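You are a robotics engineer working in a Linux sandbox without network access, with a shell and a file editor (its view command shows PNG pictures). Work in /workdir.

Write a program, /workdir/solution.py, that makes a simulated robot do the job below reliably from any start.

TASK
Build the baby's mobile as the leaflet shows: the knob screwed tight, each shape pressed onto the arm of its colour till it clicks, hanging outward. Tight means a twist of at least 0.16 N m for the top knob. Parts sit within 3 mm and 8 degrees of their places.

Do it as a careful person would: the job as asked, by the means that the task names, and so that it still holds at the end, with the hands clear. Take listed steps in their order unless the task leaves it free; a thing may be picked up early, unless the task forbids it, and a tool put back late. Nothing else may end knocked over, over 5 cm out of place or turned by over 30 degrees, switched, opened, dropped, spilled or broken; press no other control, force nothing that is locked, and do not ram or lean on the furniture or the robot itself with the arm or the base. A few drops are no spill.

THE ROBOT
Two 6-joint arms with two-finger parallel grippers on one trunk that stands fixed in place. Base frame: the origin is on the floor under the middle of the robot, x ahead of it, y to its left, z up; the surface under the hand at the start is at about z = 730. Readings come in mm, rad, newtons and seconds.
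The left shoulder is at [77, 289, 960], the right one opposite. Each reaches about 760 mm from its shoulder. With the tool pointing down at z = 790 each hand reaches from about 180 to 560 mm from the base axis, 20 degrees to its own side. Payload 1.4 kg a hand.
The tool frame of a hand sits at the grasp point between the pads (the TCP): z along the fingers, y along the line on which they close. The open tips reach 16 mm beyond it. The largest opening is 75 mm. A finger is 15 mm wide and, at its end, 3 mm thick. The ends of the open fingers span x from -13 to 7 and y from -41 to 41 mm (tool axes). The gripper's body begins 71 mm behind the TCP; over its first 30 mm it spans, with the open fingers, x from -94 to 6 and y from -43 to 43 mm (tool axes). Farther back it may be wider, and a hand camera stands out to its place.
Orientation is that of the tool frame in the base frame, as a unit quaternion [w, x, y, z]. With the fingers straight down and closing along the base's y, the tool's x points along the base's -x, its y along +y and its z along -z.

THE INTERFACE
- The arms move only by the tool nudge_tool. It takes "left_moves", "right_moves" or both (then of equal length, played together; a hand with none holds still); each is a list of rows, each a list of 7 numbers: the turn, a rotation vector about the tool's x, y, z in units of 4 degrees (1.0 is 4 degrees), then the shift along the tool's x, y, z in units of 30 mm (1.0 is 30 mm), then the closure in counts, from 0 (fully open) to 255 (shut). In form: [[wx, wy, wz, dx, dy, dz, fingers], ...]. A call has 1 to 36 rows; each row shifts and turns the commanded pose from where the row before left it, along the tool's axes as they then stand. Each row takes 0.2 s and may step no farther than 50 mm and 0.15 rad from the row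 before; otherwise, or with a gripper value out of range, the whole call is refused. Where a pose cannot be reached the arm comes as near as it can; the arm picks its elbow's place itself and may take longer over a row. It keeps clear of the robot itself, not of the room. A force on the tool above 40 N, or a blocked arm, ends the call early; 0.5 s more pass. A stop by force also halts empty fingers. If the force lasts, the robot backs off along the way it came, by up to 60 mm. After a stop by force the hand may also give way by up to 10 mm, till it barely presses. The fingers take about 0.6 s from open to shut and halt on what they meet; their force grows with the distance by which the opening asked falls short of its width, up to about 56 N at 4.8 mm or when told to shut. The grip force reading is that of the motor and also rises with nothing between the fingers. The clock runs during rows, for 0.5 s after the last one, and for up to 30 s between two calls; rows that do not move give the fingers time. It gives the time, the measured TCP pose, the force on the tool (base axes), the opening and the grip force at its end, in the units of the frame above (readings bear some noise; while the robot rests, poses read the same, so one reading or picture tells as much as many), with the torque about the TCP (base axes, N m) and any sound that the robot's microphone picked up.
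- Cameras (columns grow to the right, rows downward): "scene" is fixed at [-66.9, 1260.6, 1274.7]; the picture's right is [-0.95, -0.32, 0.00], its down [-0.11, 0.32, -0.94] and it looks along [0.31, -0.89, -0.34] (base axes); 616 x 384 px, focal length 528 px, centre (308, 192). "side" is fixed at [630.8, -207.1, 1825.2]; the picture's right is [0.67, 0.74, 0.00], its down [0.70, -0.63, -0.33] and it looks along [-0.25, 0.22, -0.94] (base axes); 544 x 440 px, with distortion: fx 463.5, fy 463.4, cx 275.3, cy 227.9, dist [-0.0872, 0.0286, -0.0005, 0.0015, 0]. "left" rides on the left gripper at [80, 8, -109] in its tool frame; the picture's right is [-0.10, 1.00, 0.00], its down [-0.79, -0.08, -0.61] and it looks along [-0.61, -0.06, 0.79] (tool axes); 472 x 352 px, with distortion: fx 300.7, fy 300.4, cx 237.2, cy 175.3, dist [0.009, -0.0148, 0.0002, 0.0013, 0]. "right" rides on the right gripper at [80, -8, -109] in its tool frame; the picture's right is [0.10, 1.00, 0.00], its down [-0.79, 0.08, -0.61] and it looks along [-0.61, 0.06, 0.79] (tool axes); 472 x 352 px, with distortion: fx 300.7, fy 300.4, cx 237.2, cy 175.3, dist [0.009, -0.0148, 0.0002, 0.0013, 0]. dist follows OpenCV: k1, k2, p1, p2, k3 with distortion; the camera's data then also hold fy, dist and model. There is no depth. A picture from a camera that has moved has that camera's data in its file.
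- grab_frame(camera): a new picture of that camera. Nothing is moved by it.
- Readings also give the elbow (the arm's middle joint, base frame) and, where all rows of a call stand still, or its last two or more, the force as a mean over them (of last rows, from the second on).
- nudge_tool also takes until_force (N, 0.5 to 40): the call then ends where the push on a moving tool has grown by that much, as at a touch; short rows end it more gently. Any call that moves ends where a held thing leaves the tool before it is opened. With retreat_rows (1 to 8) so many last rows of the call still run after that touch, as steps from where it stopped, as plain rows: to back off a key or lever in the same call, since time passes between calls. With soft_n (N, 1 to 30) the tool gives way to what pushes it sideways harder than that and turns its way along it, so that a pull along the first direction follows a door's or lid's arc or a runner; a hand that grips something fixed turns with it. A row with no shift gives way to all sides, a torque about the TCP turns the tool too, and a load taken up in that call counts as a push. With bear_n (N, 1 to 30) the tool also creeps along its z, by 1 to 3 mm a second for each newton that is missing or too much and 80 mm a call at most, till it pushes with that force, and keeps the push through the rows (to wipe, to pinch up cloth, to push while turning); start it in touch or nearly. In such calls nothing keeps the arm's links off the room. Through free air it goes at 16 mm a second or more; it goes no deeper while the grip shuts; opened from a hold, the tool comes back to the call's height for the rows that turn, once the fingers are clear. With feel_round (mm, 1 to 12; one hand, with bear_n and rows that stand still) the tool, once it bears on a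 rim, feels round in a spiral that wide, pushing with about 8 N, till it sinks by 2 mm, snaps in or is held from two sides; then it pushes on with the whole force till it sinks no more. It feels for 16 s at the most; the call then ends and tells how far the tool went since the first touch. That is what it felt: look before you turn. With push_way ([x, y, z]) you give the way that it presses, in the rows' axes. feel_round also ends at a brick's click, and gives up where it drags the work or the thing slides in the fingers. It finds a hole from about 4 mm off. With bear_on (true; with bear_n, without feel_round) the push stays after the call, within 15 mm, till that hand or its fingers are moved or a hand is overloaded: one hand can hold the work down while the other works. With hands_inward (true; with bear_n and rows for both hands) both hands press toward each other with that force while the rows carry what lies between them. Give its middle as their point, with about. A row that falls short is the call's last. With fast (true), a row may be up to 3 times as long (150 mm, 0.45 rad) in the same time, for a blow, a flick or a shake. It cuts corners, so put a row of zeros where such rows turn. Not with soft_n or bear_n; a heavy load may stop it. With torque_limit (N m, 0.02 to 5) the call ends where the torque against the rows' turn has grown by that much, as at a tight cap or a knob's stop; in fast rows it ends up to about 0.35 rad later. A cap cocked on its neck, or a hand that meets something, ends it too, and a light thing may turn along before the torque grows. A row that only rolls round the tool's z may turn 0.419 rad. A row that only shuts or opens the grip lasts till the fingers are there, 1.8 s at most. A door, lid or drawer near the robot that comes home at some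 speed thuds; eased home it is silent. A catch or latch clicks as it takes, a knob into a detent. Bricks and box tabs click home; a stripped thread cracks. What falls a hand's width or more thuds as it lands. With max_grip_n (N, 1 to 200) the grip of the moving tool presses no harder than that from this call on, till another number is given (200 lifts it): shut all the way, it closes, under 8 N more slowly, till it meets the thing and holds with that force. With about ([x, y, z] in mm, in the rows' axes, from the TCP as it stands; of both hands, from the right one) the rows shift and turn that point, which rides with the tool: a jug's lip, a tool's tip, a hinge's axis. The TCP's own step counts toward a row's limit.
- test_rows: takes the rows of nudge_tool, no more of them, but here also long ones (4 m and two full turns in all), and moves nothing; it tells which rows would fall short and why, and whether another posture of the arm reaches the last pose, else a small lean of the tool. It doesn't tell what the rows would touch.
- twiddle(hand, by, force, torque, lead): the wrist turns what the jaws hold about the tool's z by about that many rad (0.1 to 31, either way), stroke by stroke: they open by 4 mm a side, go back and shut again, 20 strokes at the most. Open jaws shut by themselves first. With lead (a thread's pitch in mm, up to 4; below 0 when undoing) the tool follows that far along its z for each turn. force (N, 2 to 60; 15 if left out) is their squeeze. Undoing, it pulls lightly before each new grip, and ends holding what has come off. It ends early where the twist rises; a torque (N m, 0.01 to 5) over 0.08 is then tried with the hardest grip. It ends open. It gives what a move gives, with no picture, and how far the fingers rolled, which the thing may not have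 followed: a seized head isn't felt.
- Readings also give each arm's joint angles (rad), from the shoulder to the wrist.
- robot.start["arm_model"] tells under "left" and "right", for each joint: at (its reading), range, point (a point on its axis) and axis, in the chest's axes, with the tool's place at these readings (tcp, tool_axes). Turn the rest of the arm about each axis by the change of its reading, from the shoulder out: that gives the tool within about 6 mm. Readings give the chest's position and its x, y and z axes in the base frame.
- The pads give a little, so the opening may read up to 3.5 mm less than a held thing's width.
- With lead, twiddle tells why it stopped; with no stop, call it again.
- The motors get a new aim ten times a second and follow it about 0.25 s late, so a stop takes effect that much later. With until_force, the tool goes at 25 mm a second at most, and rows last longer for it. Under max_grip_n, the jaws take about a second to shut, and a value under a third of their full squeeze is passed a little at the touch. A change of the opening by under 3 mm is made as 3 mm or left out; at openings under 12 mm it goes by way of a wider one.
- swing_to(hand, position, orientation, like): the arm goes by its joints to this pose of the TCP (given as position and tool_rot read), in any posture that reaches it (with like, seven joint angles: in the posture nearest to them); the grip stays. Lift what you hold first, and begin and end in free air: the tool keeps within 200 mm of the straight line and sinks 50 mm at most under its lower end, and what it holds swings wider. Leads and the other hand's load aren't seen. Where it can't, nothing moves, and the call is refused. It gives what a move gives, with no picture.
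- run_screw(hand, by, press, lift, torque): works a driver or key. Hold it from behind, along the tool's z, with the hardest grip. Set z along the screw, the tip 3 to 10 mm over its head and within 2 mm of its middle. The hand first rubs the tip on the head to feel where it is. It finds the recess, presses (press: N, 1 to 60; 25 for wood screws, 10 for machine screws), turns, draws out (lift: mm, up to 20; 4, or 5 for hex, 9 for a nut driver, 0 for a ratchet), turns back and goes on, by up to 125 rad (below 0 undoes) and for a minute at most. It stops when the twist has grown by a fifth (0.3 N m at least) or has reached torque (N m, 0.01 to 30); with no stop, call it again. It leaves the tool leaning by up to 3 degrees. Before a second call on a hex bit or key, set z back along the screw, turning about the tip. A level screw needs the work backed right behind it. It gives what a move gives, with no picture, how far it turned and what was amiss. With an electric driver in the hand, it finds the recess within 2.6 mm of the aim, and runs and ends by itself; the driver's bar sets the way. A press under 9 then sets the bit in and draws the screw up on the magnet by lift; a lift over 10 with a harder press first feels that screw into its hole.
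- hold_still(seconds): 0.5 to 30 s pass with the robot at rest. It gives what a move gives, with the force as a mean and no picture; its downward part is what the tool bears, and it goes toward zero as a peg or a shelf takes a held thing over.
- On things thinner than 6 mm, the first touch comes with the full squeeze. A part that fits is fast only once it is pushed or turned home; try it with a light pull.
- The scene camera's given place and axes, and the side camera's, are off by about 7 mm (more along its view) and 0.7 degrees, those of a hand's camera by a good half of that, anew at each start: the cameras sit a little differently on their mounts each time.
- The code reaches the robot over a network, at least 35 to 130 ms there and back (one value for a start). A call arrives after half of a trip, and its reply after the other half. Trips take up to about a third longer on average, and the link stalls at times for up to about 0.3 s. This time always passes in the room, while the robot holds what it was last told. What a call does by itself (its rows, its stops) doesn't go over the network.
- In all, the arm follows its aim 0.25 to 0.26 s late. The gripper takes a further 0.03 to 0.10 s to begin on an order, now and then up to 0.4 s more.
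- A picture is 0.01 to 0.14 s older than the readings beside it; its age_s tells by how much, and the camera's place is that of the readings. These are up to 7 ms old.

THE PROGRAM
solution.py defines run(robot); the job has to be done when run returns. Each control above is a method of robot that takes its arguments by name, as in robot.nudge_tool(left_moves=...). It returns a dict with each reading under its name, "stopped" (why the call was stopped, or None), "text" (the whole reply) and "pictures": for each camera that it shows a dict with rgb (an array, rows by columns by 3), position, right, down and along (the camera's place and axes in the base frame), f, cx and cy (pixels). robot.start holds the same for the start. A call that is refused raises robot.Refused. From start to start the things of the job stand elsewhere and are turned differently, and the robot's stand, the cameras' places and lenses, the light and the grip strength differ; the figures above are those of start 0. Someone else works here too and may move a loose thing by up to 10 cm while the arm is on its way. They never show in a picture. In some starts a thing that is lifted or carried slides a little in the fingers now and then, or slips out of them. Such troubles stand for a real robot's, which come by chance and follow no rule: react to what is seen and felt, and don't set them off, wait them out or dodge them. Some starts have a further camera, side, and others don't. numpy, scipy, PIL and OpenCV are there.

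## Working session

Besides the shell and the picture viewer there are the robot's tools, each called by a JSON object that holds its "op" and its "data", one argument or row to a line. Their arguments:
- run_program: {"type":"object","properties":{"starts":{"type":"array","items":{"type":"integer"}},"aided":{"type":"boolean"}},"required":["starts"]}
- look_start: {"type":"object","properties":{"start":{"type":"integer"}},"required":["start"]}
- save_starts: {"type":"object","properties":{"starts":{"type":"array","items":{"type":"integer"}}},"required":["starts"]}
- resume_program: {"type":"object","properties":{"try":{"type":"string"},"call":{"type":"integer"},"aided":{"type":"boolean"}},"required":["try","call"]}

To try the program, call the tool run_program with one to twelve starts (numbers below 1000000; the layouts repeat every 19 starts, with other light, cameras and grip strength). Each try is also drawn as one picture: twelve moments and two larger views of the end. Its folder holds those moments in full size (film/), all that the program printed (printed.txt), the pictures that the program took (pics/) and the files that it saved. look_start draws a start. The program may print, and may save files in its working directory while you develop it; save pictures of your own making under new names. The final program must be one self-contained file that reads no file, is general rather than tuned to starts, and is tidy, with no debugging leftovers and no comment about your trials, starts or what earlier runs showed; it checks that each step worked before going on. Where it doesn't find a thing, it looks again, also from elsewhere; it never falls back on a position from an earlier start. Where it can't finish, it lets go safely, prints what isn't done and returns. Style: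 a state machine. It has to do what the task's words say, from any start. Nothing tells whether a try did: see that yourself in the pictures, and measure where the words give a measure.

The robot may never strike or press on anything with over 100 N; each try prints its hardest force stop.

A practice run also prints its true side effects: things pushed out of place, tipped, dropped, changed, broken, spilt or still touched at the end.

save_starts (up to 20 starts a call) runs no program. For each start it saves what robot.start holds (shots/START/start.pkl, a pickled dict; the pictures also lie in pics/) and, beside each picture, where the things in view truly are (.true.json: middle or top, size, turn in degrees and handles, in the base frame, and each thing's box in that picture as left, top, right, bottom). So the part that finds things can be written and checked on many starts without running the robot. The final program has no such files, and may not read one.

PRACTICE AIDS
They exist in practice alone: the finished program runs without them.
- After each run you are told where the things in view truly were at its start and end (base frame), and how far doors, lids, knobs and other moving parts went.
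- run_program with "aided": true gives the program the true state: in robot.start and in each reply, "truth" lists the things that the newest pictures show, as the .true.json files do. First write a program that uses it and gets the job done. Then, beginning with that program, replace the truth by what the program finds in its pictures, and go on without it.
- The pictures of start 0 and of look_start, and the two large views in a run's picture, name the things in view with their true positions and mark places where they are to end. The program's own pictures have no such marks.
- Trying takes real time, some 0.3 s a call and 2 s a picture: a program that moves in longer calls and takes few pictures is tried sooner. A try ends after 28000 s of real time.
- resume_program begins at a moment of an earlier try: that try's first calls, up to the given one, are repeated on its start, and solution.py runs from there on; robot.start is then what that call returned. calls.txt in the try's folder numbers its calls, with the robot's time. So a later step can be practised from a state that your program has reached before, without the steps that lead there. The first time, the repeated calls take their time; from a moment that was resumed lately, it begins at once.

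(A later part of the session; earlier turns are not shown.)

```bash
cd /workdir; sed -n 188,327p src/e_vis.py; sed -n 450,474p src/e_vis.py
```

```text
def convincing(match, least=0.6):
    return (match is not None and match.surprise < 30 and match.support >= least
            and 2 * match.support + match.filled >= 3 * least and match.filled >= least - 0.35)


def merit(match):
    return 2 * match.support + match.filled + match.clean - 0.005 * match.surprise


def upright(mast):
    """The mast's pose on the foot once it stands straight in its socket."""
    return shift(z=BOSS_TOP - SOCKET_DEPTH) @ spin(UP, yaw_of(mast))


def leaning(mast, way, degrees):
    """The mast's pose on the foot as it leans in its socket toward a direction of its own frame."""
    return upright(mast) @ shift(z=SOCKET_DEPTH / 2) @ spin(np.cross(UP, way), degrees) @ shift(z=-SOCKET_DEPTH / 2)


def lies_oddly(name, pose):
    """Whether a loose part is turned otherwise than it would be laid out."""
    if name in SHAPES:
        return pose[2, 0] ** 2 < 0.7 and pose[2, 2] < 0.9
    return {"mast": abs(pose[2, 2]) > 0.3, "disc": abs(pose[2, 2]) < 0.9}.get(name, pose[2, 2] < 0.9)


def rest_doubt(world, name, pose):
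    """How sure the height and tilt are of a thing that has been found to lie at about this pose."""
    model, to_board = MODELS[name], inverse(world.pose("board")) @ pose
    inside = (BOARD_HALF - np.abs(carried(to_board, np.vstack([model.mass_centre, model.shell]))[:, :2])).min(1)
    level = inside[0] > 12 or inside.max() < -8
    if name in SHAPES or not level:
        return spread(40, 5, 10, 0.5 if name == "knob" else 30, pose[2, :3])
    return spread(40, 0.5, 0.5, 0.5 if name == "knob" and abs(pose[2, 2]) > 0.9 else 30, pose[2, :3])


class Sight:
    """One picture of a hand's camera, and what it tells the world."""

    def __init__(self, world, side, shot):
        self.world, self.side, self.camera, self.picture = world, side, (side, "camera"), Picture(shot, world.balance[side])
        self.matches, self.missed, self.view = {}, {}, inverse(world.pose(self.camera))
        self.fingers = self.cover(side, self.gripper(side), self.gripper(side).faces)

    def gripper(self, side):
        return gripper_model(round(2 * self.world.opening[side]) / 2)

    def screens(self, name, pose):
        """The meshes, in the camera's frame, of all that may stand before a thing at this pose."""
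        centre, radius = carried(pose, MODELS[name].middle), MODELS[name].radius
        others = [(other, MODELS[other]) for other in self.world.things() if other != name]
        screens, view = [], inverse(self.world.pose(self.camera))
        for other, model in others + [(side, self.gripper(side)) for side in SIDES]:
            place = view @ self.world.pose(other)
            middle = carried(place, model.middle)
            angles = [np.arcsin(r / norm(c)) if r < norm(c) else np.pi for c, r in ((centre, radius), (middle, model.radius))]
            if np.arccos(np.clip(unit(centre) @ unit(middle), -1, 1)) < sum(angles) + 0.05:
                screens.append((carried(place, model.verts), model.faces))
        return screens

    def take(self, name, match):
        self.world.observe(self.camera, name, match.pose, match.information, match.gradient)
        self.matches[name] = match
        self.world.best_view[name] = max(self.world.best_view.get(name, 0), match.length * match.support)

    def unslip(self, name, match):
        """Moves a part along its slide if it fits better there, and gives the match to go on with."""
        model, world = MODELS[name], self.world
        slip = model.slide and self.picture.slip(model, match.pose, self.screens(name, match.pose))
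        if slip is not None:
            to_ends = np.outer(model.slide, model.slide)
            pose = match.pose @ untwist(slip)
            better = self.picture.match(model, pose, world.doubt(self.camera, name) + to_ends / 900, self.screens(name, pose))
            if convincing(better) and better.support > match.support:
                world.value[name] = world.value[name] @ untwist(slip)
                world.loosen(name, to_ends / 4)
                return better
        return match

    def calibrate_colours(self):
        """Balances the camera's colours on the board's felt."""
        blobs = self.blobs(self.picture.labels == COLOURS.index("green"), 1500)
        if blobs:
            felt = np.median(self.picture.light[blobs[0][:, 1], blobs[0][:, 0]], 0) / self.world.balance[self.side]
            self.world.balance[self.side] = ((FELT + 40) / (felt + 40)).astype(np.float32)

    def calibrate_mount(self):
        """Measures the camera's seat on the hand from the outline of the empty fingers."""
        match = self.picture.match(self.gripper(self.side), self.world.relative(self.camera, self.side),
                                   self.world.doubt(self.camera, self.side), [])
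        if match is not None and match.support > 0.55 and match.surprise < 30:
            self.take(self.side, match)

    def in_view(self, name):
        points = carried(self.world.relative(self.camera, name), MODELS[name].cloud[:150])
        return np.mean(self.picture.shows(self.picture.pixels(points)) & (points[:, 2] < 750))

    def compare(self, name, extra=0):
        pose = self.world.relative(self.camera, name)
        return self.picture.match(MODELS[name], pose, self.world.doubt(self.camera, name) + extra, self.screens(name, pose))

    def recapture(self, name, key, cov):
        """Seeks a thing near its place, supposing that an entry of the world's state has shifted as cov says."""
        slope = self.world.relative_slope(self.camera, name)[:, self.world.slot[key]]
        match = self.compare(name, slope @ cov @ slope.T)
        if not convincing(match, 0.7) or match.surprise > 16:
            return False
        self.world.loosen(key, cov)
        if self.world.loose(key):
            self.world.sure.discard(key)
        self.take(name, match)
        return True

    def suspects(self, name):
        """What may have shifted if a thing isn't quite at its place, and how far; the mildest first."""
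        world = self.world
        root = world.root(name)
        holder, up = world.parent[root], world.pose(root)[2, :3]
        if holder in SIDES:
            arm = [((holder, "slack"), spread(2, 2, 0.3, 0.3))] if holder != self.side else []
            return arm + [(root, spread(1.5, 1.5, 2.5, 2.5)), (root, spread(5, 5, 12, 12))]
        if root == name and not world.children(name):
            return [(name, spread(8, 3, 8, 15, up))]
        slides = [(root, spread(2, 0, 0, 2)), (root, spread(8, 0, 0, 12))]
        if name == root:
            return slides
        own = spread(0.3, 0.3, 1.5, 5) if name in world.sure else spread(1.5, 3, 3, 6)
        return [("mast", WOBBLE), (name, own), slides[0], ("mast", 9 * WOBBLE), slides[1]]

    def realign(self):
        """Seeks the board supposing that less is known of the arm's errors than the world holds."""
        trial = copy.deepcopy(self.world)
        trial.distrust(self.side)
        pose = trial.relative(self.camera, "board")
        match = self.picture.match(MODELS["board"], pose, trial.doubt(self.camera, "board"), self.screens("board", pose))
        if convincing(match, 0.72) and match.length > 250:
            self.world.distrust(self.side)
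            self.take("board", match)

    def follow(self, name):
        """Refines a known thing's pose, and seeks it again if it has moved. Notes it as missed if it ought to show."""
        world, match = self.world, self.compare(name) if self.in_view(name) > 0.08 else None
        if match is None:
            return
        loose = world.loose(name)
        if convincing(match):
            doubtful = loose and match.support < 0.85 and match.share > 0.7 and match.length > 0.8 * world.best_view[name]
            if not (doubtful and self.find(name, merit(match) + 0.15)):
                self.take(name, match if world.children(name) else self.unslip(name, match))
        elif name == "board":
            self.realign()
        elif name in PARTS and match.share > 0.25 and match.length > 70:
            found = loose and match.support < 0.85 and self.find(name)
            if not (found or any(self.recapture(name, *each) for each in self.suspects(name))):
                self.missed[name] = match

    def review(self):
        """Becomes sure of the loose parts that show well from close by, once no other way of lying fits them better."""
        for name in [name for name in self.matches if self.world.loose(name) and name not in self.world.sure]:
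            if norm(carried(self.view, self.world.middle(name))) < CLOSE and self.matches[name].share > 0.7:
                self.find(name, merit(self.matches[name]) + 0.08 - ODDNESS * lies_oddly(name, self.world.pose(name)))
                if self.matches[name].support > 0.72:
                    self.world.sure.add(name)
```

```bash
cd /workdir; grep -H '\] press [0-9]' runs/04[567]*/log.txt | sed 's/np.float64//g' | python3 -c "
import sys,re,numpy as np,collections
rows=[]
for l in sys.stdin:
    m=re.search(r'runs/(\S+)/log.txt:\[(\d+) \d+s\] press (\d+) (\w+) \[([^\]]*)\] \[([^\]]*)\] \(.foot., \[[^\]]*\], \S+, (\d+)\) \(.mast., \[[^\]]*\], \S+, (\d+)',l)
    if m: rows.append((m[1],int(m[2]),int(m[3]),m[4]=='True',*[float(x) for x in m[5].split()][:3],int(m[7]),int(m[8])))
print(len(rows))
for N in (8,12,16,22,28):
  for c in (True,False):
    r=np.array([x[4:] for x in rows if x[2]==N and x[3]==c])
    if len(r): print(N,c,len(r),'z pct',np.percentile(r[:,2],[0,5,50,95,100]).round(1),'xy max',np.abs(r[:,:2]).max(0).round(1),'foot tilt',collections.Counter(r[:,3].astype(int).tolist()),'mast',collections.Counter(r[:,4].astype(int).tolist()))
print([x for x in rows if (x[7]>0 or x[6]<-3) and x[0]!='047_start90'])
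"; grep -h 'risen' runs/04[67]*/log.txt | awk '{print $4}' | sort -n | uniq -c | awk '{printf "%s:%s ",$2,$1}'
```

```text
950
8 True 27 z pct [-2.3 -1.9 -0.7  0.4  1. ] xy max [3.3 4.6] foot tilt Counter({0: 27}) mast Counter({2: 20, 3: 7})
8 False 187 z pct [-3.4 -2.3 -0.6  0.5  1.4] xy max [3.2 5.6] foot tilt Counter({0: 186, 2: 1}) mast Counter({3: 94, 2: 91, 1: 1, 5: 1})
12 True 44 z pct [-5.6 -5.3 -2.1 -1.2 -0.5] xy max [2.9 6.6] foot tilt Counter({0: 44}) mast Counter({3: 41, 2: 3})
12 False 143 z pct [-6.2 -5.1 -1.8 -0.5  0.5] xy max [3.9 7.1] foot tilt Counter({0: 142, 2: 1}) mast Counter({3: 128, 2: 10, 4: 4, 6: 1})
16 True 86 z pct [-9.  -8.  -3.6 -2.  -1.1] xy max [4.3 7.7] foot tilt Counter({0: 86}) mast Counter({3: 64, 4: 20, 2: 2})
16 False 336 z pct [-8.5 -7.2 -3.2 -1.7 -0.8] xy max [6.7 9.4] foot tilt Counter({0: 331, 2: 5}) mast Counter({3: 199, 4: 124, 2: 8, 6: 5})
22 True 53 z pct [-14.2 -13.1  -6.2  -3.5  -3.2] xy max [8.5 7.2] foot tilt Counter({0: 50, 1: 3}) mast Counter({4: 36, 3: 12, 5: 4, 2: 1})
22 False 66 z pct [-13.6 -11.5  -6.9  -2.9  -2.5] xy max [4.9 9.5] foot tilt Counter({0: 58, 3: 4, 1: 3, 2: 1}) mast Counter({4: 35, 3: 23, 7: 4, 5: 3, 6: 1})
28 True 2 z pct [-10.   -9.9  -8.5  -7.2  -7.1] xy max [3.6 7.8] foot tilt Counter({0: 2}) mast Counter({4: 2})
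28 False 6 z pct [-12.1 -11.9  -9.8  -8.5  -8.2] xy max [5.7 9.2] foot tilt Counter({0: 6}) mast Counter({4: 6})
[('045_start15', 546, 16, False, 0.22, 2.39, -3.14, 0, 4), ('045_start15', 547, 16, False, 0.29, 1.96, -3.05, 0, 4), ('045_start15', 548, 16, False, 0.01, 1.42, -3.43, 0, 4), ('045_start15', 549, 16, False, 0.55, 1.22, -3.42, 0, 4), ('045_start15', 550, 16, False, 0.29, 2.17, -3.78, 0, 4), ('045_start15', 551, 22, True, 1.11, 2.45, -5.88, 0, 4), ('045_start15', 756, 16, False, -3.91, -4.08, -3.18, 0, 3), ('045_start15', 757, 16, False, -0.51, -5.39, -4.2, 0, 4), ('045_start15', 758, 16, False, -6.67, -3.27, -4.9, 0, 2), ('045_start15', 759, 16, False, -4.07, -6.2, -4.77, 0, 3), ('045_start15', 760, 16, False, -3.73, -1.6, -5.0, 0, 3), ('045_start15', 761, 22, False, -4.91, -6.2, -9.14, 0, 3), ('045_start15', 762, 22, True, -2.46, -6.57, -8.39, 0, 4), ('045_start15', 926, 16, False, 1.64, 5.05, -3.61, 0, 3), ('045_start15', 928, 16, True, 1.6, 3.66, -3.28, 0, 3), ('045_start16', 535, 16, False, 1.71, 7.56, -3.04, 0, 4), ('045_start16', 536, 22, True, 2.09, 5.73, -4.35, 0, 4), ('045_start16', 640, 16, False, 0.12, 2.33, -4.02, 0, 4), ('045_start16', 641, 16, False, 1.72, 2.01, -4.3, 0, 4), ('045_start16', 642, 16, False, -0.54, 1.45, -3.85, 0, 4), ('045_start16', 643, 16, False, 0.17, 1.32, -3.58, 0, 4), ('045_start16', 644, 16, False, 0.14, 2.26, -4.07, 0, 4), ('045_start16', 645, 22, True, 0.56, 1.82, -6.11, 0, 4), ('045_start16', 712, 16, False, 2.71, -4.37, -4.64, 0, 3), ('045_start16', 713, 16, False, 3.52, -3.75, -5.96, 0, 3), ('045_start16', 714, 16, False, 2.46, -2.46, -4.2, 0, 3), ('045_start16', 715, 16, True, 3.92, -6.24, -6.3, 0, 3), ('045_start16', 857, 16, False, 1.06, 1.26, -4.38, 0, 3), ('045_start16', 858, 16, True, 2.71, 0.96, -5.9, 0, 3), ('045_start16',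 933, 8, False, -0.86, -2.63, -3.35, 0, 2), ('045_start16', 934, 12, False, -0.58, -1.77, -5.87, 0, 3), ('045_start16', 935, 16, True, -1.01, -1.43, -8.38, 0, 3), ('045_start17', 699, 22, False, 2.06, -1.36, -4.69, 0, 4), ('045_start17', 700, 22, False, 2.28, -1.12, -3.86, 0, 4), ('045_start17', 701, 22, False, 1.66, -0.89, -3.37, 0, 4), ('045_start17', 702, 22, True, 2.26, -3.47, -5.59, 0, 4), ('045_start17', 853, 12, True, -0.11, 4.85, -4.19, 0, 3), ('045_start18', 490, 16, True, 4.11, 4.35, -3.88, 0, 4), ('045_start18', 532, 12, False, -0.18, 1.37, -3.4, 0, 3), ('045_start18', 533, 16, False, 0.03, 0.79, -4.97, 0, 4), ('045_start18', 534, 16, False, 0.57, 0.9, -5.1, 0, 4), ('045_start18', 535, 16, False, -0.72, 0.59, -4.83, 0, 4), ('045_start18', 536, 16, False, 0.18, -0.04, -5.21, 0, 4), ('045_start18', 537, 16, False, 0.18, 1.0, -5.93, 0, 4), ('045_start18', 538, 22, True, 0.1, 1.77, -7.86, 0, 4), ('045_start18', 750, 16, False, 2.49, -1.06, -5.12, 0, 3), ('045_start18', 751, 16, False, 3.15, -0.2, -5.73, 0, 3), ('045_start18', 752, 16, False, 1.94, -1.66, -4.44, 0, 3), ('045_start18', 753, 16, False, 2.33, -2.62, -5.48, 0, 3), ('045_start18', 754, 16, False, 2.87, 1.16, -4.93, 0, 3), ('045_start18', 755, 22, True, 4.9, -2.79, -10.4, 0, 4), ('045_start38', 547, 16, False, 2.19, 7.44, -3.18, 0, 4), ('045_start38', 548, 16, False, 1.81, 7.95, -3.09, 0, 4), ('045_start38', 552, 22, True, 0.77, 7.23, -4.55, 0, 4), ('045_start38', 701, 12, False, -0.74, 3.34, -5.33, 0, 3), ('045_start38', 702, 16, False, -0.69, 5.21, -7.32, 0, 4), ('045_start38', 703, 16, False, -0.51, 5.05, -7.26, 0, 4), ('045_start38', 704, 16, False, -0.25, 4.95, -8.25, 0, 4), ('045_start38', 705, 16, False, 0.22, 4.11, -7.93, 0, 4), ('045_start38', 706, 16, False, -1.11, 7.6, -7.98, 0, 4), ('045_start38',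 707, 22, False, -1.12, 5.2, -13.58, 1, 5), ('045_start38', 708, 22, False, 0.99, 5.0, -12.91, 1, 5), ('045_start38', 709, 22, True, -3.18, 5.52, -14.15, 0, 4), ('045_start38', 876, 16, False, 1.8, -3.24, -4.31, 0, 3), ('045_start38', 877, 16, False, 2.65, -2.94, -4.71, 0, 3), ('045_start38', 878, 16, False, 1.51, -4.61, -3.59, 0, 3), ('045_start38', 879, 16, False, 1.83, -4.57, -4.71, 0, 3), ('045_start38', 880, 16, False, 2.1, -1.83, -4.02, 0, 3), ('045_start38', 881, 22, True, 2.51, -5.14, -6.15, 0, 3), ('045_start38', 970, 16, True, 1.2, 3.11, -3.49, 0, 3), ('045_start39', 1792, 16, True, 1.46, -5.12, -3.86, 0, 3), ('045_start39', 1868, 12, False, 0.08, 0.98, -4.15, 0, 3), ('045_start39', 1869, 16, False, 1.0, 3.05, -6.69, 0, 3), ('045_start39', 1870, 16, False, 0.54, 4.29, -6.33, 0, 3), ('045_start39', 1871, 16, False, 0.37, 5.18, -6.5, 0, 3), ('045_start39', 1872, 16, False, -0.0, 3.0, -6.2, 0, 3), ('045_start39', 1873, 16, False, -0.71, 5.95, -6.32, 0, 3), ('045_start39', 1874, 22, False, -0.46, 4.25, -11.55, 0, 4), ('045_start39', 1875, 22, False, -0.35, 5.01, -11.38, 0, 4), ('045_start39', 1876, 22, False, -2.56, 4.44, -13.02, 0, 4), ('045_start39', 1877, 22, True, 0.13, 3.07, -12.36, 1, 5), ('045_start44', 576, 16, True, -0.83, 0.05, -4.2, 0, 3), ('045_start44', 644, 16, False, 0.92, 2.94, -3.25, 0, 3), ('045_start44', 646, 16, False, 2.17, 3.15, -3.12, 0, 3), ('045_start44', 647, 16, True, 2.49, 1.47, -5.23, 0, 4), ('045_start44', 741, 12, False, -0.98, -3.31, -4.47, 0, 4), ('045_start44', 742, 16, False, 0.63, -3.33, -6.47, 0, 4), ('045_start44', 743, 16, False, 1.34, -3.25, -6.24, 0, 4), ('045_start44', 744, 16, False, 0.51, -4.54, -6.87, 0, 4), ('045_start44', 745, 16, False, 0.54, -6.15, -6.57, 0, 4), ('045_start44', 746, 16, False, 1.08, -3.05, -6.66, 0,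 4), ('045_start44', 747, 22, True, 0.58, -6.92, -11.83, 1, 5), ('045_start45', 654, 12, False, -0.71, 3.5, -4.78, 0, 3), ('045_start45', 655, 16, True, -0.36, 4.06, -7.42, 0, 3), ('045_start45', 804, 16, False, 2.37, 0.83, -4.62, 0, 3), ('045_start45', 805, 16, False, 3.19, 0.14, -5.26, 0, 3), ('045_start45', 806, 16, False, 0.88, 0.4, -3.77, 0, 3), ('045_start45', 807, 16, False, 2.1, -2.92, -3.45, 0, 3), ('045_start45', 808, 16, False, 1.68, 2.36, -4.29, 0, 3), ('045_start45', 809, 22, False, 3.66, 0.23, -7.1, 0, 3), ('045_start45', 810, 22, False, 4.17, -0.34, -7.85, 0, 3), ('045_start45', 811, 22, False, 2.71, 1.49, -6.65, 0, 3), ('045_start45', 812, 22, True, 4.12, -2.27, -8.03, 0, 3), ('045_start47', 587, 16, True, 2.75, 7.13, -3.32, 0, 4), ('045_start47', 649, 12, True, 0.81, -0.98, -3.05, 0, 3), ('045_start47', 721, 12, False, 1.16, 1.08, -4.73, 0, 3), ('045_start47', 722, 16, True, 2.77, 0.84, -7.58, 0, 4), ('045_start47', 1233, 12, True, 1.86, -3.51, -4.14, 0, 3), ('045_start47', 1358, 16, True, 1.18, 0.7, -4.34, 0, 3), ('045_start47', 1475, 16, True, 2.52, 3.57, -4.22, 0, 3), ('045_start48', 570, 16, True, 0.4, 3.14, -5.41, 0, 3), ('045_start48', 656, 16, False, 1.11, 6.01, -3.36, 0, 3), ('045_start48', 657, 22, False, 1.26, 3.74, -4.71, 0, 4), ('045_start48', 658, 22, False, 1.02, 4.39, -4.96, 0, 4), ('045_start48', 659, 22, False, -0.36, 3.06, -3.58, 0, 3), ('045_start48', 660, 22, False, 0.59, 2.65, -4.64, 0, 3), ('045_start48', 661, 22, True, 1.2, 6.13, -5.39, 0, 4), ('045_start48', 713, 16, True, 2.56, -0.81, -3.5, 0, 3), ('045_start48', 833, 12, True, 0.06, 3.29, -5.58, 0, 3), ('045_start49', 525, 16, False, 2.43, 6.74, -3.1, 0, 4), ('045_start49', 529, 22, True, 1.45, 6.34, -4.02, 0, 4), ('045_start49', 577, 12, False, -1.57, 1.18, -5.05, 0, 3), ('045_start49',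 578, 16, False, -0.86, 0.79, -6.44, 0, 4), ('045_start49', 579, 16, False, -1.54, 0.52, -5.44, 0, 3), ('045_start49', 580, 16, True, -3.26, 0.6, -5.66, 0, 3), ('045_start49', 655, 16, False, 1.09, -5.52, -3.23, 0, 3), ('045_start49', 657, 22, False, 2.43, -7.81, -5.76, 0, 4), ('045_start49', 658, 22, True, 2.81, -6.45, -7.0, 0, 4), ('045_start49', 728, 12, False, 1.19, -3.21, -3.23, 0, 3), ('045_start49', 729, 16, False, 2.15, -4.32, -5.54, 0, 3), ('045_start49', 730, 16, False, 2.65, -5.42, -6.23, 0, 3), ('045_start49', 731, 16, False, 1.57, -6.03, -5.04, 0, 3), ('045_start49', 732, 16, False, 2.05, -5.5, -5.65, 0, 3), ('045_start49', 733, 16, False, 1.65, -2.29, -5.34, 0, 3), ('045_start49', 734, 22, False, 4.47, -5.72, -8.15, 0, 4), ('045_start49', 735, 22, False, 4.37, -5.46, -8.37, 0, 4), ('045_start49', 736, 22, False, 2.55, -6.62, -7.28, 0, 3), ('045_start49', 737, 22, False, 3.49, -7.08, -8.45, 0, 4), ('045_start49', 738, 22, False, 3.39, -3.07, -7.82, 0, 4), ('045_start49', 739, 28, False, 4.25, -7.05, -10.18, 0, 4), ('045_start49', 740, 28, False, 4.53, -5.94, -11.16, 0, 4), ('045_start49', 741, 28, False, 4.07, -6.76, -9.38, 0, 4), ('045_start49', 742, 28, False, 5.67, -9.22, -12.14, 0, 4), ('045_start49', 743, 28, False, 4.0, -4.61, -9.49, 0, 4), ('045_start49', 795, 22, False, 2.29, -1.49, -3.02, 0, 4), ('045_start49', 796, 22, True, 1.11, -1.86, -3.2, 0, 4), ('045_start49', 902, 12, False, 0.06, -1.32, -4.93, 0, 3), ('045_start49', 903, 16, False, 0.46, -0.24, -7.34, 0, 4), ('045_start49', 904, 16, False, 0.72, -0.3, -7.18, 0, 4), ('045_start49', 905, 16, False, -0.43, -1.15, -8.14, 0, 3), ('045_start49', 906, 16, False, 1.02, -0.71, -7.7, 0, 4), ('045_start49', 907, 16, False, 0.27, 1.75, -7.19, 0, 4), ('045_start49', 908, 22, True, -0.78, -0.72, -12.99,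 0, 4), ('045_start50', 531, 16, True, -0.97, 2.35, -3.65, 0, 3), ('045_start50', 570, 12, False, -1.79, 0.34, -3.86, 0, 3), ('045_start50', 571, 16, False, -1.85, 0.42, -5.01, 0, 3), ('045_start50', 572, 16, False, -1.17, 1.06, -4.88, 0, 4), ('045_start50', 573, 16, True, -1.68, 0.74, -6.33, 0, 3), ('045_start50', 664, 12, False, 1.49, -1.46, -3.38, 0, 3), ('045_start50', 665, 16, False, 2.95, -1.19, -5.49, 0, 3), ('045_start50', 666, 16, False, 3.38, -1.92, -6.5, 0, 3), ('045_start50', 667, 16, False, 2.2, -0.15, -5.47, 0, 3), ('045_start50', 668, 16, False, 2.65, -2.74, -6.04, 0, 3), ('045_start50', 669, 16, False, 2.84, 0.92, -6.03, 0, 3), ('045_start50', 670, 22, False, 3.81, -1.06, -9.28, 0, 4), ('045_start50', 671, 22, False, 3.89, -0.92, -9.41, 0, 4), ('045_start50', 672, 22, False, 3.95, -0.52, -9.19, 0, 4), ('045_start50', 673, 22, True, 3.67, -3.04, -9.83, 0, 4), ('045_start50', 822, 12, True, -0.87, -1.2, -5.39, 0, 3), ('045_start50', 885, 16, False, 1.85, -0.85, -3.18, 0, 3), ('045_start50', 886, 16, True, 1.87, -0.51, -4.16, 0, 3), ('046_start56', 506, 16, True, 1.33, 4.88, -4.06, 0, 4), ('046_start56', 847, 16, False, 1.66, 2.71, -3.27, 0, 3), ('046_start56', 848, 16, True, 2.29, 2.4, -4.67, 0, 3), ('046_start56', 950, 12, False, -0.47, -0.13, -3.99, 0, 3), ('046_start56', 951, 16, False, -0.79, 0.15, -6.06, 0, 4), ('046_start56', 952, 16, False, 0.42, 0.51, -6.26, 0, 4), ('046_start56', 953, 16, False, -0.74, -0.09, -6.47, 0, 4), ('046_start56', 954, 16, False, 0.24, -0.33, -6.15, 0, 4), ('046_start56', 955, 16, False, 0.71, 1.56, -6.66, 0, 4), ('046_start56', 956, 22, True, -0.74, -0.32, -9.87, 0, 4), ('046_start57', 561, 22, True, 2.37, 4.65, -3.5, 0, 4), ('046_start57', 606, 12, False, 0.52, 0.46, -5.72, 0, 3), ('046_start57', 607, 16, True, -0.87, 1.71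, -8.02, 0, 3), ('046_start57', 794, 16, True, 0.5, 1.27, -3.53, 0, 3), ('046_start57', 869, 16, False, 1.37, 2.35, -4.2, 0, 3), ('046_start57', 870, 16, False, 2.15, 2.28, -4.58, 0, 3), ('046_start57', 872, 16, False, 2.25, 0.29, -4.38, 0, 3), ('046_start57', 873, 16, False, 1.91, 3.68, -4.51, 0, 3), ('046_start57', 874, 22, True, 2.65, 1.71, -6.67, 0, 3), ('046_start58', 474, 16, True, 2.56, 7.21, -3.09, 0, 3), ('046_start58', 513, 22, True, 1.66, -1.49, -4.22, 0, 4), ('046_start58', 592, 12, True, 1.26, 2.03, -4.63, 0, 3), ('046_start58', 660, 12, False, 0.02, -0.33, -5.24, 0, 3), ('046_start58', 661, 16, False, 0.66, 0.45, -7.67, 0, 4), ('046_start58', 662, 16, False, 0.63, 1.83, -7.3, 0, 4), ('046_start58', 663, 16, False, 0.64, 1.0, -7.82, 0, 4), ('046_start58', 664, 16, False, 1.51, -0.01, -8.41, 0, 4), ('046_start58', 665, 16, False, 1.31, 2.86, -7.89, 0, 4), ('046_start58', 666, 22, True, -0.11, 0.99, -13.38, 0, 5), ('046_start58', 803, 16, True, 0.44, 2.21, -3.33, 0, 3), ('046_start58', 951, 22, False, 1.14, 2.29, -3.92, 0, 4), ('046_start58', 952, 22, False, 1.56, 1.55, -3.71, 0, 4), ('046_start58', 954, 22, True, 1.9, -0.44, -6.12, 0, 4), ('046_start59', 647, 16, False, -0.43, 6.34, -3.16, 0, 3), ('046_start59', 648, 16, True, 1.34, 6.37, -4.85, 0, 3), ('046_start59', 703, 16, True, -0.59, 2.59, -4.61, 0, 3), ('046_start59', 941, 16, False, 2.51, 5.47, -3.69, 0, 3), ('046_start59', 942, 16, False, 3.38, 4.81, -4.59, 0, 3), ('046_start59', 943, 16, False, 1.87, 5.28, -3.98, 0, 3), ('046_start59', 944, 16, False, 2.97, 3.26, -4.42, 0, 3), ('046_start59', 945, 16, False, 2.62, 6.6, -4.38, 0, 3), ('046_start59', 946, 22, True, 3.44, 5.0, -5.89, 0, 3), ('046_start60', 543, 16, True, 3.54, 6.44, -3.35, 0, 4), ('046_start60', 583, 16, True, 1.14, 0.51, -3.11, 0, 3),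 ('046_start60', 840, 12, False, 0.65, 3.0, -3.85, 0, 3), ('046_start60', 841, 16, True, 0.28, 3.05, -6.28, 0, 4), ('046_start61', 592, 16, True, 1.62, 3.74, -3.26, 0, 3), ('046_start61', 680, 12, False, -1.0, 1.54, -4.33, 0, 3), ('046_start61', 681, 16, False, -0.26, 2.34, -6.2, 0, 4), ('046_start61', 682, 16, False, -0.51, 1.83, -5.72, 0, 4), ('046_start61', 683, 16, False, -3.42, 0.26, -8.46, 0, 3), ('046_start61', 684, 16, True, 0.19, -0.11, -6.94, 0, 4), ('046_start61', 843, 22, True, 0.92, 3.22, -3.65, 0, 3), ('046_start62', 537, 16, False, 2.57, 0.82, -3.28, 0, 4), ('046_start62', 540, 16, False, 1.49, 2.13, -3.17, 0, 3), ('046_start62', 541, 22, True, 1.86, 1.08, -4.5, 0, 4), ('046_start62', 607, 12, False, -0.38, -0.28, -3.39, 0, 3), ('046_start62', 608, 16, False, -0.45, -0.86, -4.87, 0, 4), ('046_start62', 609, 16, False, -0.0, -0.29, -5.08, 0, 4), ('046_start62', 610, 16, False, -0.97, -0.09, -5.18, 0, 3), ('046_start62', 611, 16, False, 0.38, -1.35, -5.41, 0, 4), ('046_start62', 612, 16, False, -1.21, 0.17, -5.13, 0, 4), ('046_start62', 613, 22, True, -0.39, -1.98, -8.0, 0, 4), ('046_start62', 812, 16, True, 1.89, 2.4, -4.76, 0, 3), ('046_start65', 546, 22, True, 2.58, 5.81, -3.7, 0, 4), ('046_start65', 733, 12, False, -0.31, -1.64, -4.1, 0, 3), ('046_start65', 734, 16, False, 0.93, 0.68, -5.95, 0, 4), ('046_start65', 735, 16, False, 0.52, 0.8, -5.51, 0, 4), ('046_start65', 736, 16, False, 0.77, -0.21, -6.43, 0, 4), ('046_start65', 737, 16, False, 0.7, -1.03, -6.45, 0, 4), ('046_start65', 738, 16, False, 1.55, 2.72, -6.22, 0, 4), ('046_start65', 739, 22, False, 0.36, -0.9, -10.17, 1, 5), ('046_start65', 740, 22, True, 0.87, 0.53, -10.32, 1, 5), ('046_start65', 911, 16, False, 3.24, 1.67, -5.8, 0, 3), ('046_start65', 912, 16, False, 3.45, 1.85, -6.53, 0, 3),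 ('046_start65', 913, 16, False, 2.62, 2.19, -5.83, 0, 3), ('046_start65', 914, 16, False, 3.76, -0.19, -5.96, 0, 3), ('046_start65', 915, 16, False, 2.93, 2.75, -6.29, 0, 3), ('046_start65', 916, 22, False, 3.86, 1.79, -8.17, 0, 4), ('046_start65', 917, 22, True, 4.97, 0.94, -9.4, 0, 4), ('046_start66', 720, 12, False, -0.12, 0.86, -5.32, 0, 4), ('046_start66', 721, 16, True, -0.69, 1.58, -8.08, 0, 4), ('046_start66', 925, 16, True, 1.51, 4.11, -3.86, 0, 3), ('046_start68', 502, 22, True, 2.97, 4.66, -3.58, 0, 4), ('046_start68', 546, 22, True, 0.72, 2.16, -4.85, 0, 4), ('046_start68', 616, 16, False, 1.3, 5.93, -3.24, 0, 3), ('046_start68', 617, 16, False, 2.36, 4.92, -4.53, 0, 3), ('046_start68', 619, 16, False, 0.7, 3.19, -4.21, 0, 3), ('046_start68', 620, 16, False, 0.77, 7.3, -3.91, 0, 3), ('046_start68', 621, 22, False, 1.48, 5.65, -5.86, 0, 3), ('046_start68', 622, 22, False, 2.33, 5.95, -6.4, 0, 4), ('046_start68', 623, 22, False, 1.95, 7.35, -6.39, 0, 4), ('046_start68', 624, 22, False, 2.66, 4.89, -6.95, 0, 4), ('046_start68', 625, 22, False, 2.76, 9.47, -7.26, 0, 4), ('046_start68', 626, 28, False, 3.1, 7.53, -8.23, 0, 4), ('046_start68', 627, 28, True, 3.65, 7.76, -10.0, 0, 4), ('046_start68', 665, 22, False, 1.0, 0.74, -3.45, 0, 3), ('046_start68', 667, 22, False, 0.6, -1.66, -3.43, 0, 3), ('046_start68', 668, 22, True, 0.5, -2.36, -4.44, 0, 3), ('046_start68', 738, 12, False, 0.36, -0.51, -3.68, 0, 3), ('046_start68', 739, 16, True, 0.77, -1.6, -6.42, 0, 3), ('046_start70', 575, 16, False, -0.36, 2.34, -3.89, 0, 4), ('046_start70', 576, 16, False, 0.28, 2.02, -4.04, 0, 4), ('046_start70', 577, 16, False, -1.95, 1.78, -3.35, 0, 3), ('046_start70', 578, 16, False, -0.96, 0.75, -3.7, 0, 3), ('046_start70', 579, 16, True, -1.62, 4.38, -4.16, 0, 3), ('046_start70',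 860, 12, False, 0.71, 2.78, -3.17, 0, 3), ('046_start70', 861, 16, False, 1.84, 2.94, -5.31, 0, 3), ('046_start70', 862, 16, False, 2.09, 1.89, -5.84, 0, 3), ('046_start70', 863, 16, False, 1.68, 3.49, -4.87, 0, 3), ('046_start70', 864, 16, False, 3.29, 2.56, -5.21, 0, 3), ('046_start70', 865, 16, False, 2.39, 5.21, -5.68, 0, 3), ('046_start70', 866, 22, False, 2.53, 1.79, -7.08, 0, 3), ('046_start70', 867, 22, False, 3.54, 2.81, -8.12, 0, 3), ('046_start70', 868, 22, True, 2.97, 4.68, -7.9, 0, 3), ('046_start71', 582, 16, True, 3.45, 4.54, -3.31, 0, 4), ('046_start71', 682, 16, True, 1.11, 3.69, -3.28, 0, 3), ('046_start71', 794, 12, True, -0.7, 2.43, -5.38, 0, 3), ('047_start63', 620, 16, False, -2.7, -1.13, -3.38, 0, 3), ('047_start63', 621, 16, False, -0.45, -1.25, -3.8, 0, 4), ('047_start63', 622, 16, False, -5.92, -1.97, -4.31, 0, 2), ('047_start63', 623, 16, False, -2.82, -3.3, -3.4, 0, 3), ('047_start63', 624, 16, False, -2.66, 1.68, -3.82, 0, 3), ('047_start63', 625, 22, False, -4.25, -4.34, -6.62, 0, 3), ('047_start63', 626, 22, False, -1.25, -1.71, -5.69, 0, 4), ('047_start63', 627, 22, True, -8.49, -3.56, -10.28, 0, 2), ('047_start63', 792, 22, True, 0.56, 2.54, -3.56, 0, 3), ('047_start64', 484, 22, True, 2.4, 3.77, -4.0, 0, 4), ('047_start64', 521, 16, True, 0.29, 1.67, -4.07, 0, 3), ('047_start64', 646, 12, True, -1.24, 3.3, -3.23, 0, 3), ('047_start64', 779, 16, False, -0.03, -1.04, -3.17, 0, 3), ('047_start64', 780, 16, False, 0.59, -1.16, -4.02, 0, 3), ('047_start64', 783, 16, False, -0.16, -0.51, -3.27, 0, 3), ('047_start64', 784, 22, False, -0.25, -1.91, -4.65, 0, 3), ('047_start64', 785, 22, False, 0.12, -3.0, -5.11, 0, 4), ('047_start64', 786, 22, False, -1.04, -2.97, -3.73, 0, 3), ('047_start64', 787, 22, False, -0.45, -3.7, -4.45, 0, 3), ('047_start64',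 788, 22, False, -0.68, -0.41, -4.4, 0, 3), ('047_start64', 789, 28, True, 0.14, -1.19, -7.06, 0, 4), ('047_start67', 467, 22, True, 2.61, 5.68, -3.47, 0, 4), ('047_start67', 612, 16, True, 2.23, -2.26, -4.32, 0, 3), ('047_start67', 682, 12, False, -0.68, -0.88, -4.54, 0, 3), ('047_start67', 683, 16, False, -0.44, -1.02, -6.79, 0, 4), ('047_start67', 684, 16, False, 0.2, 1.1, -6.35, 0, 4), ('047_start67', 685, 16, True, -1.05, 0.11, -8.02, 0, 3), ('047_start69', 513, 12, False, -1.24, -1.09, -3.2, 0, 3), ('047_start69', 514, 16, False, -1.13, -1.16, -4.24, 0, 3), ('047_start69', 515, 16, False, -0.92, -0.94, -4.32, 0, 4), ('047_start69', 516, 16, False, -1.48, -0.69, -4.43, 0, 3), ('047_start69', 517, 16, False, 0.01, -1.54, -5.23, 0, 4), ('047_start69', 518, 16, False, -1.6, -0.06, -4.23, 0, 3), ('047_start69', 519, 22, True, -1.3, -0.58, -6.63, 0, 4), ('047_start69', 716, 12, False, -0.45, -0.65, -3.16, 0, 3), ('047_start69', 717, 16, True, -0.16, -0.5, -5.66, 0, 4), ('047_start69', 833, 16, False, 2.31, 0.63, -3.58, 0, 3), ('047_start69', 835, 16, False, 1.8, -0.63, -3.52, 0, 3), ('047_start69', 836, 16, False, 1.65, 2.07, -3.19, 0, 3), ('047_start69', 837, 22, False, 2.37, 0.04, -6.84, 0, 3), ('047_start69', 838, 22, False, 3.56, -0.46, -8.18, 0, 4), ('047_start69', 839, 22, True, 3.02, -0.93, -7.5, 0, 3), ('047_start72', 564, 16, True, 1.57, 3.9, -3.13, 0, 4), ('047_start72', 705, 12, False, 0.98, 3.39, -5.09, 0, 4), ('047_start72', 706, 16, False, 0.51, 4.25, -6.71, 0, 4), ('047_start72', 707, 16, False, 1.04, 4.52, -6.45, 0, 4), ('047_start72', 708, 16, False, -0.29, 3.88, -7.04, 0, 4), ('047_start72', 709, 16, False, 0.69, 3.42, -6.53, 0, 4), ('047_start72', 710, 16, False, 0.73, 5.01, -7.22, 0, 4), ('047_start72', 711, 22, True, -1.59, 3.96, -13.17, 0, 4), ('047_start72',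 857, 16, False, 0.57, 5.59, -3.05, 0, 3), ('047_start72', 858, 16, False, 2.1, 3.94, -5.16, 0, 3), ('047_start72', 860, 16, False, 1.57, 1.59, -3.39, 0, 3), ('047_start72', 862, 22, False, 2.31, 5.28, -7.1, 0, 4), ('047_start72', 863, 22, False, 2.53, 5.14, -7.36, 0, 4), ('047_start72', 864, 22, False, 2.65, 6.13, -6.74, 0, 4), ('047_start72', 865, 22, True, 3.18, 3.18, -7.98, 0, 4), ('047_start73', 501, 12, False, 0.8, 3.3, -3.04, 0, 2), ('047_start73', 502, 16, False, 2.45, 3.63, -4.71, 0, 3), ('047_start73', 503, 16, False, 3.66, 3.47, -5.88, 0, 3), ('047_start73', 504, 16, False, 2.26, 2.08, -4.63, 0, 3), ('047_start73', 505, 16, False, 2.75, 1.62, -5.27, 0, 3), ('047_start73', 506, 16, False, 2.51, 4.02, -5.58, 0, 3), ('047_start73', 507, 22, True, 3.97, 2.36, -8.02, 0, 3), ('047_start73', 546, 16, True, 1.8, 0.2, -3.96, 0, 3), ('047_start73', 599, 16, False, 0.52, -0.22, -3.1, 0, 4), ('047_start73', 600, 16, False, 1.0, -0.34, -3.03, 0, 4), ('047_start73', 602, 16, False, 1.07, -0.53, -3.61, 0, 4), ('047_start73', 604, 22, True, 0.87, -1.71, -5.41, 0, 4), ('047_start73', 724, 12, False, -0.19, -0.24, -4.95, 0, 3), ('047_start73', 725, 16, False, 0.19, 2.3, -6.93, 0, 4), ('047_start73', 726, 16, False, 0.11, 0.22, -7.15, 0, 4), ('047_start73', 727, 16, True, 0.06, 1.08, -7.7, 0, 3), ('047_start74', 625, 22, True, 0.46, 3.16, -3.86, 0, 3), ('047_start74', 772, 16, False, -3.1, 3.11, -3.18, 0, 3), ('047_start74', 773, 16, False, -0.42, 5.4, -4.06, 0, 4), ('047_start74', 774, 16, False, -5.51, 4.46, -4.28, 0, 2), ('047_start74', 775, 16, False, -2.59, 2.44, -3.25, 0, 3), ('047_start74', 776, 16, False, -2.75, 6.4, -4.03, 0, 3), ('047_start74', 777, 22, False, -3.63, 4.48, -7.38, 0, 3), ('047_start74', 778, 22, True, -0.59, 5.56, -6.68, 0, 4), ('047_start75', 600, 16,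 False, 0.65, -0.8, -3.13, 0, 4), ('047_start75', 604, 22, True, 0.42, -0.94, -4.92, 0, 4), ('047_start75', 644, 16, False, 0.12, -1.26, -3.25, 0, 3), ('047_start75', 645, 16, True, 0.98, -1.26, -4.13, 0, 3), ('047_start75', 873, 16, False, 1.55, 2.74, -3.05, 0, 4), ('047_start75', 875, 16, True, 1.89, -0.39, -3.27, 0, 4), ('047_start75', 1061, 12, False, 0.63, 1.51, -5.39, 0, 3), ('047_start75', 1062, 16, True, 1.46, 2.52, -8.4, 0, 4), ('047_start77', 586, 16, True, 2.91, 2.08, -3.04, 0, 4), ('047_start77', 655, 16, False, 0.93, 0.99, -3.2, 0, 3), ('047_start77', 656, 16, False, 2.15, 1.89, -3.65, 0, 3), ('047_start77', 658, 16, False, 0.91, -0.24, -3.17, 0, 3), ('047_start77', 660, 22, False, 2.9, 1.22, -6.88, 0, 4), ('047_start77', 661, 22, False, 2.56, 0.9, -7.42, 0, 4), ('047_start77', 662, 22, False, 2.83, 0.13, -6.58, 0, 3), ('047_start77', 663, 22, True, 4.42, -2.08, -8.31, 0, 4), ('047_start77', 803, 12, False, 0.26, -0.9, -4.63, 0, 3), ('047_start77', 804, 16, True, -0.31, -1.28, -6.45, 0, 3), ('047_start77', 989, 16, True, 0.85, -2.5, -3.43, 0, 3), ('047_start85', 630, 16, False, -3.42, -3.65, -4.71, 0, 2), ('047_start85', 631, 16, True, -0.39, -1.16, -4.96, 0, 3), ('047_start85', 790, 22, False, 0.21, 7.0, -6.32, 0, 3), ('047_start85', 791, 22, True, 1.02, 7.05, -7.26, 0, 3), ('047_start89', 665, 16, True, 3.37, 5.61, -3.22, 0, 3), ('047_start89', 1199, 12, False, 1.36, -1.58, -6.15, 0, 3), ('047_start89', 1200, 16, True, 1.81, 0.46, -9.04, 0, 4), ('047_start89', 1256, 16, False, 1.42, -0.72, -3.35, 0, 3), ('047_start89', 1258, 16, True, 1.43, -2.05, -3.97, 0, 3), ('047_start89', 1356, 16, False, 3.32, -0.96, -6.04, 0, 2), ('047_start89', 1357, 16, False, 4.12, 0.92, -8.32, 0, 3), ('047_start89', 1358, 16, True, 1.59, 1.98, -4.52, 0, 2)]
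-1.2:1 -1.0:2 -0.9:1 -0.8:2 -0.7:2 -0.6:2 -0.5:1 -0.4:1 -0.3:1 -0.2:2 -0.1:3 -0.0:3 0.1:4 0.2:4 0.4:3 0.6:1 0.9:1 4.7:1 
```

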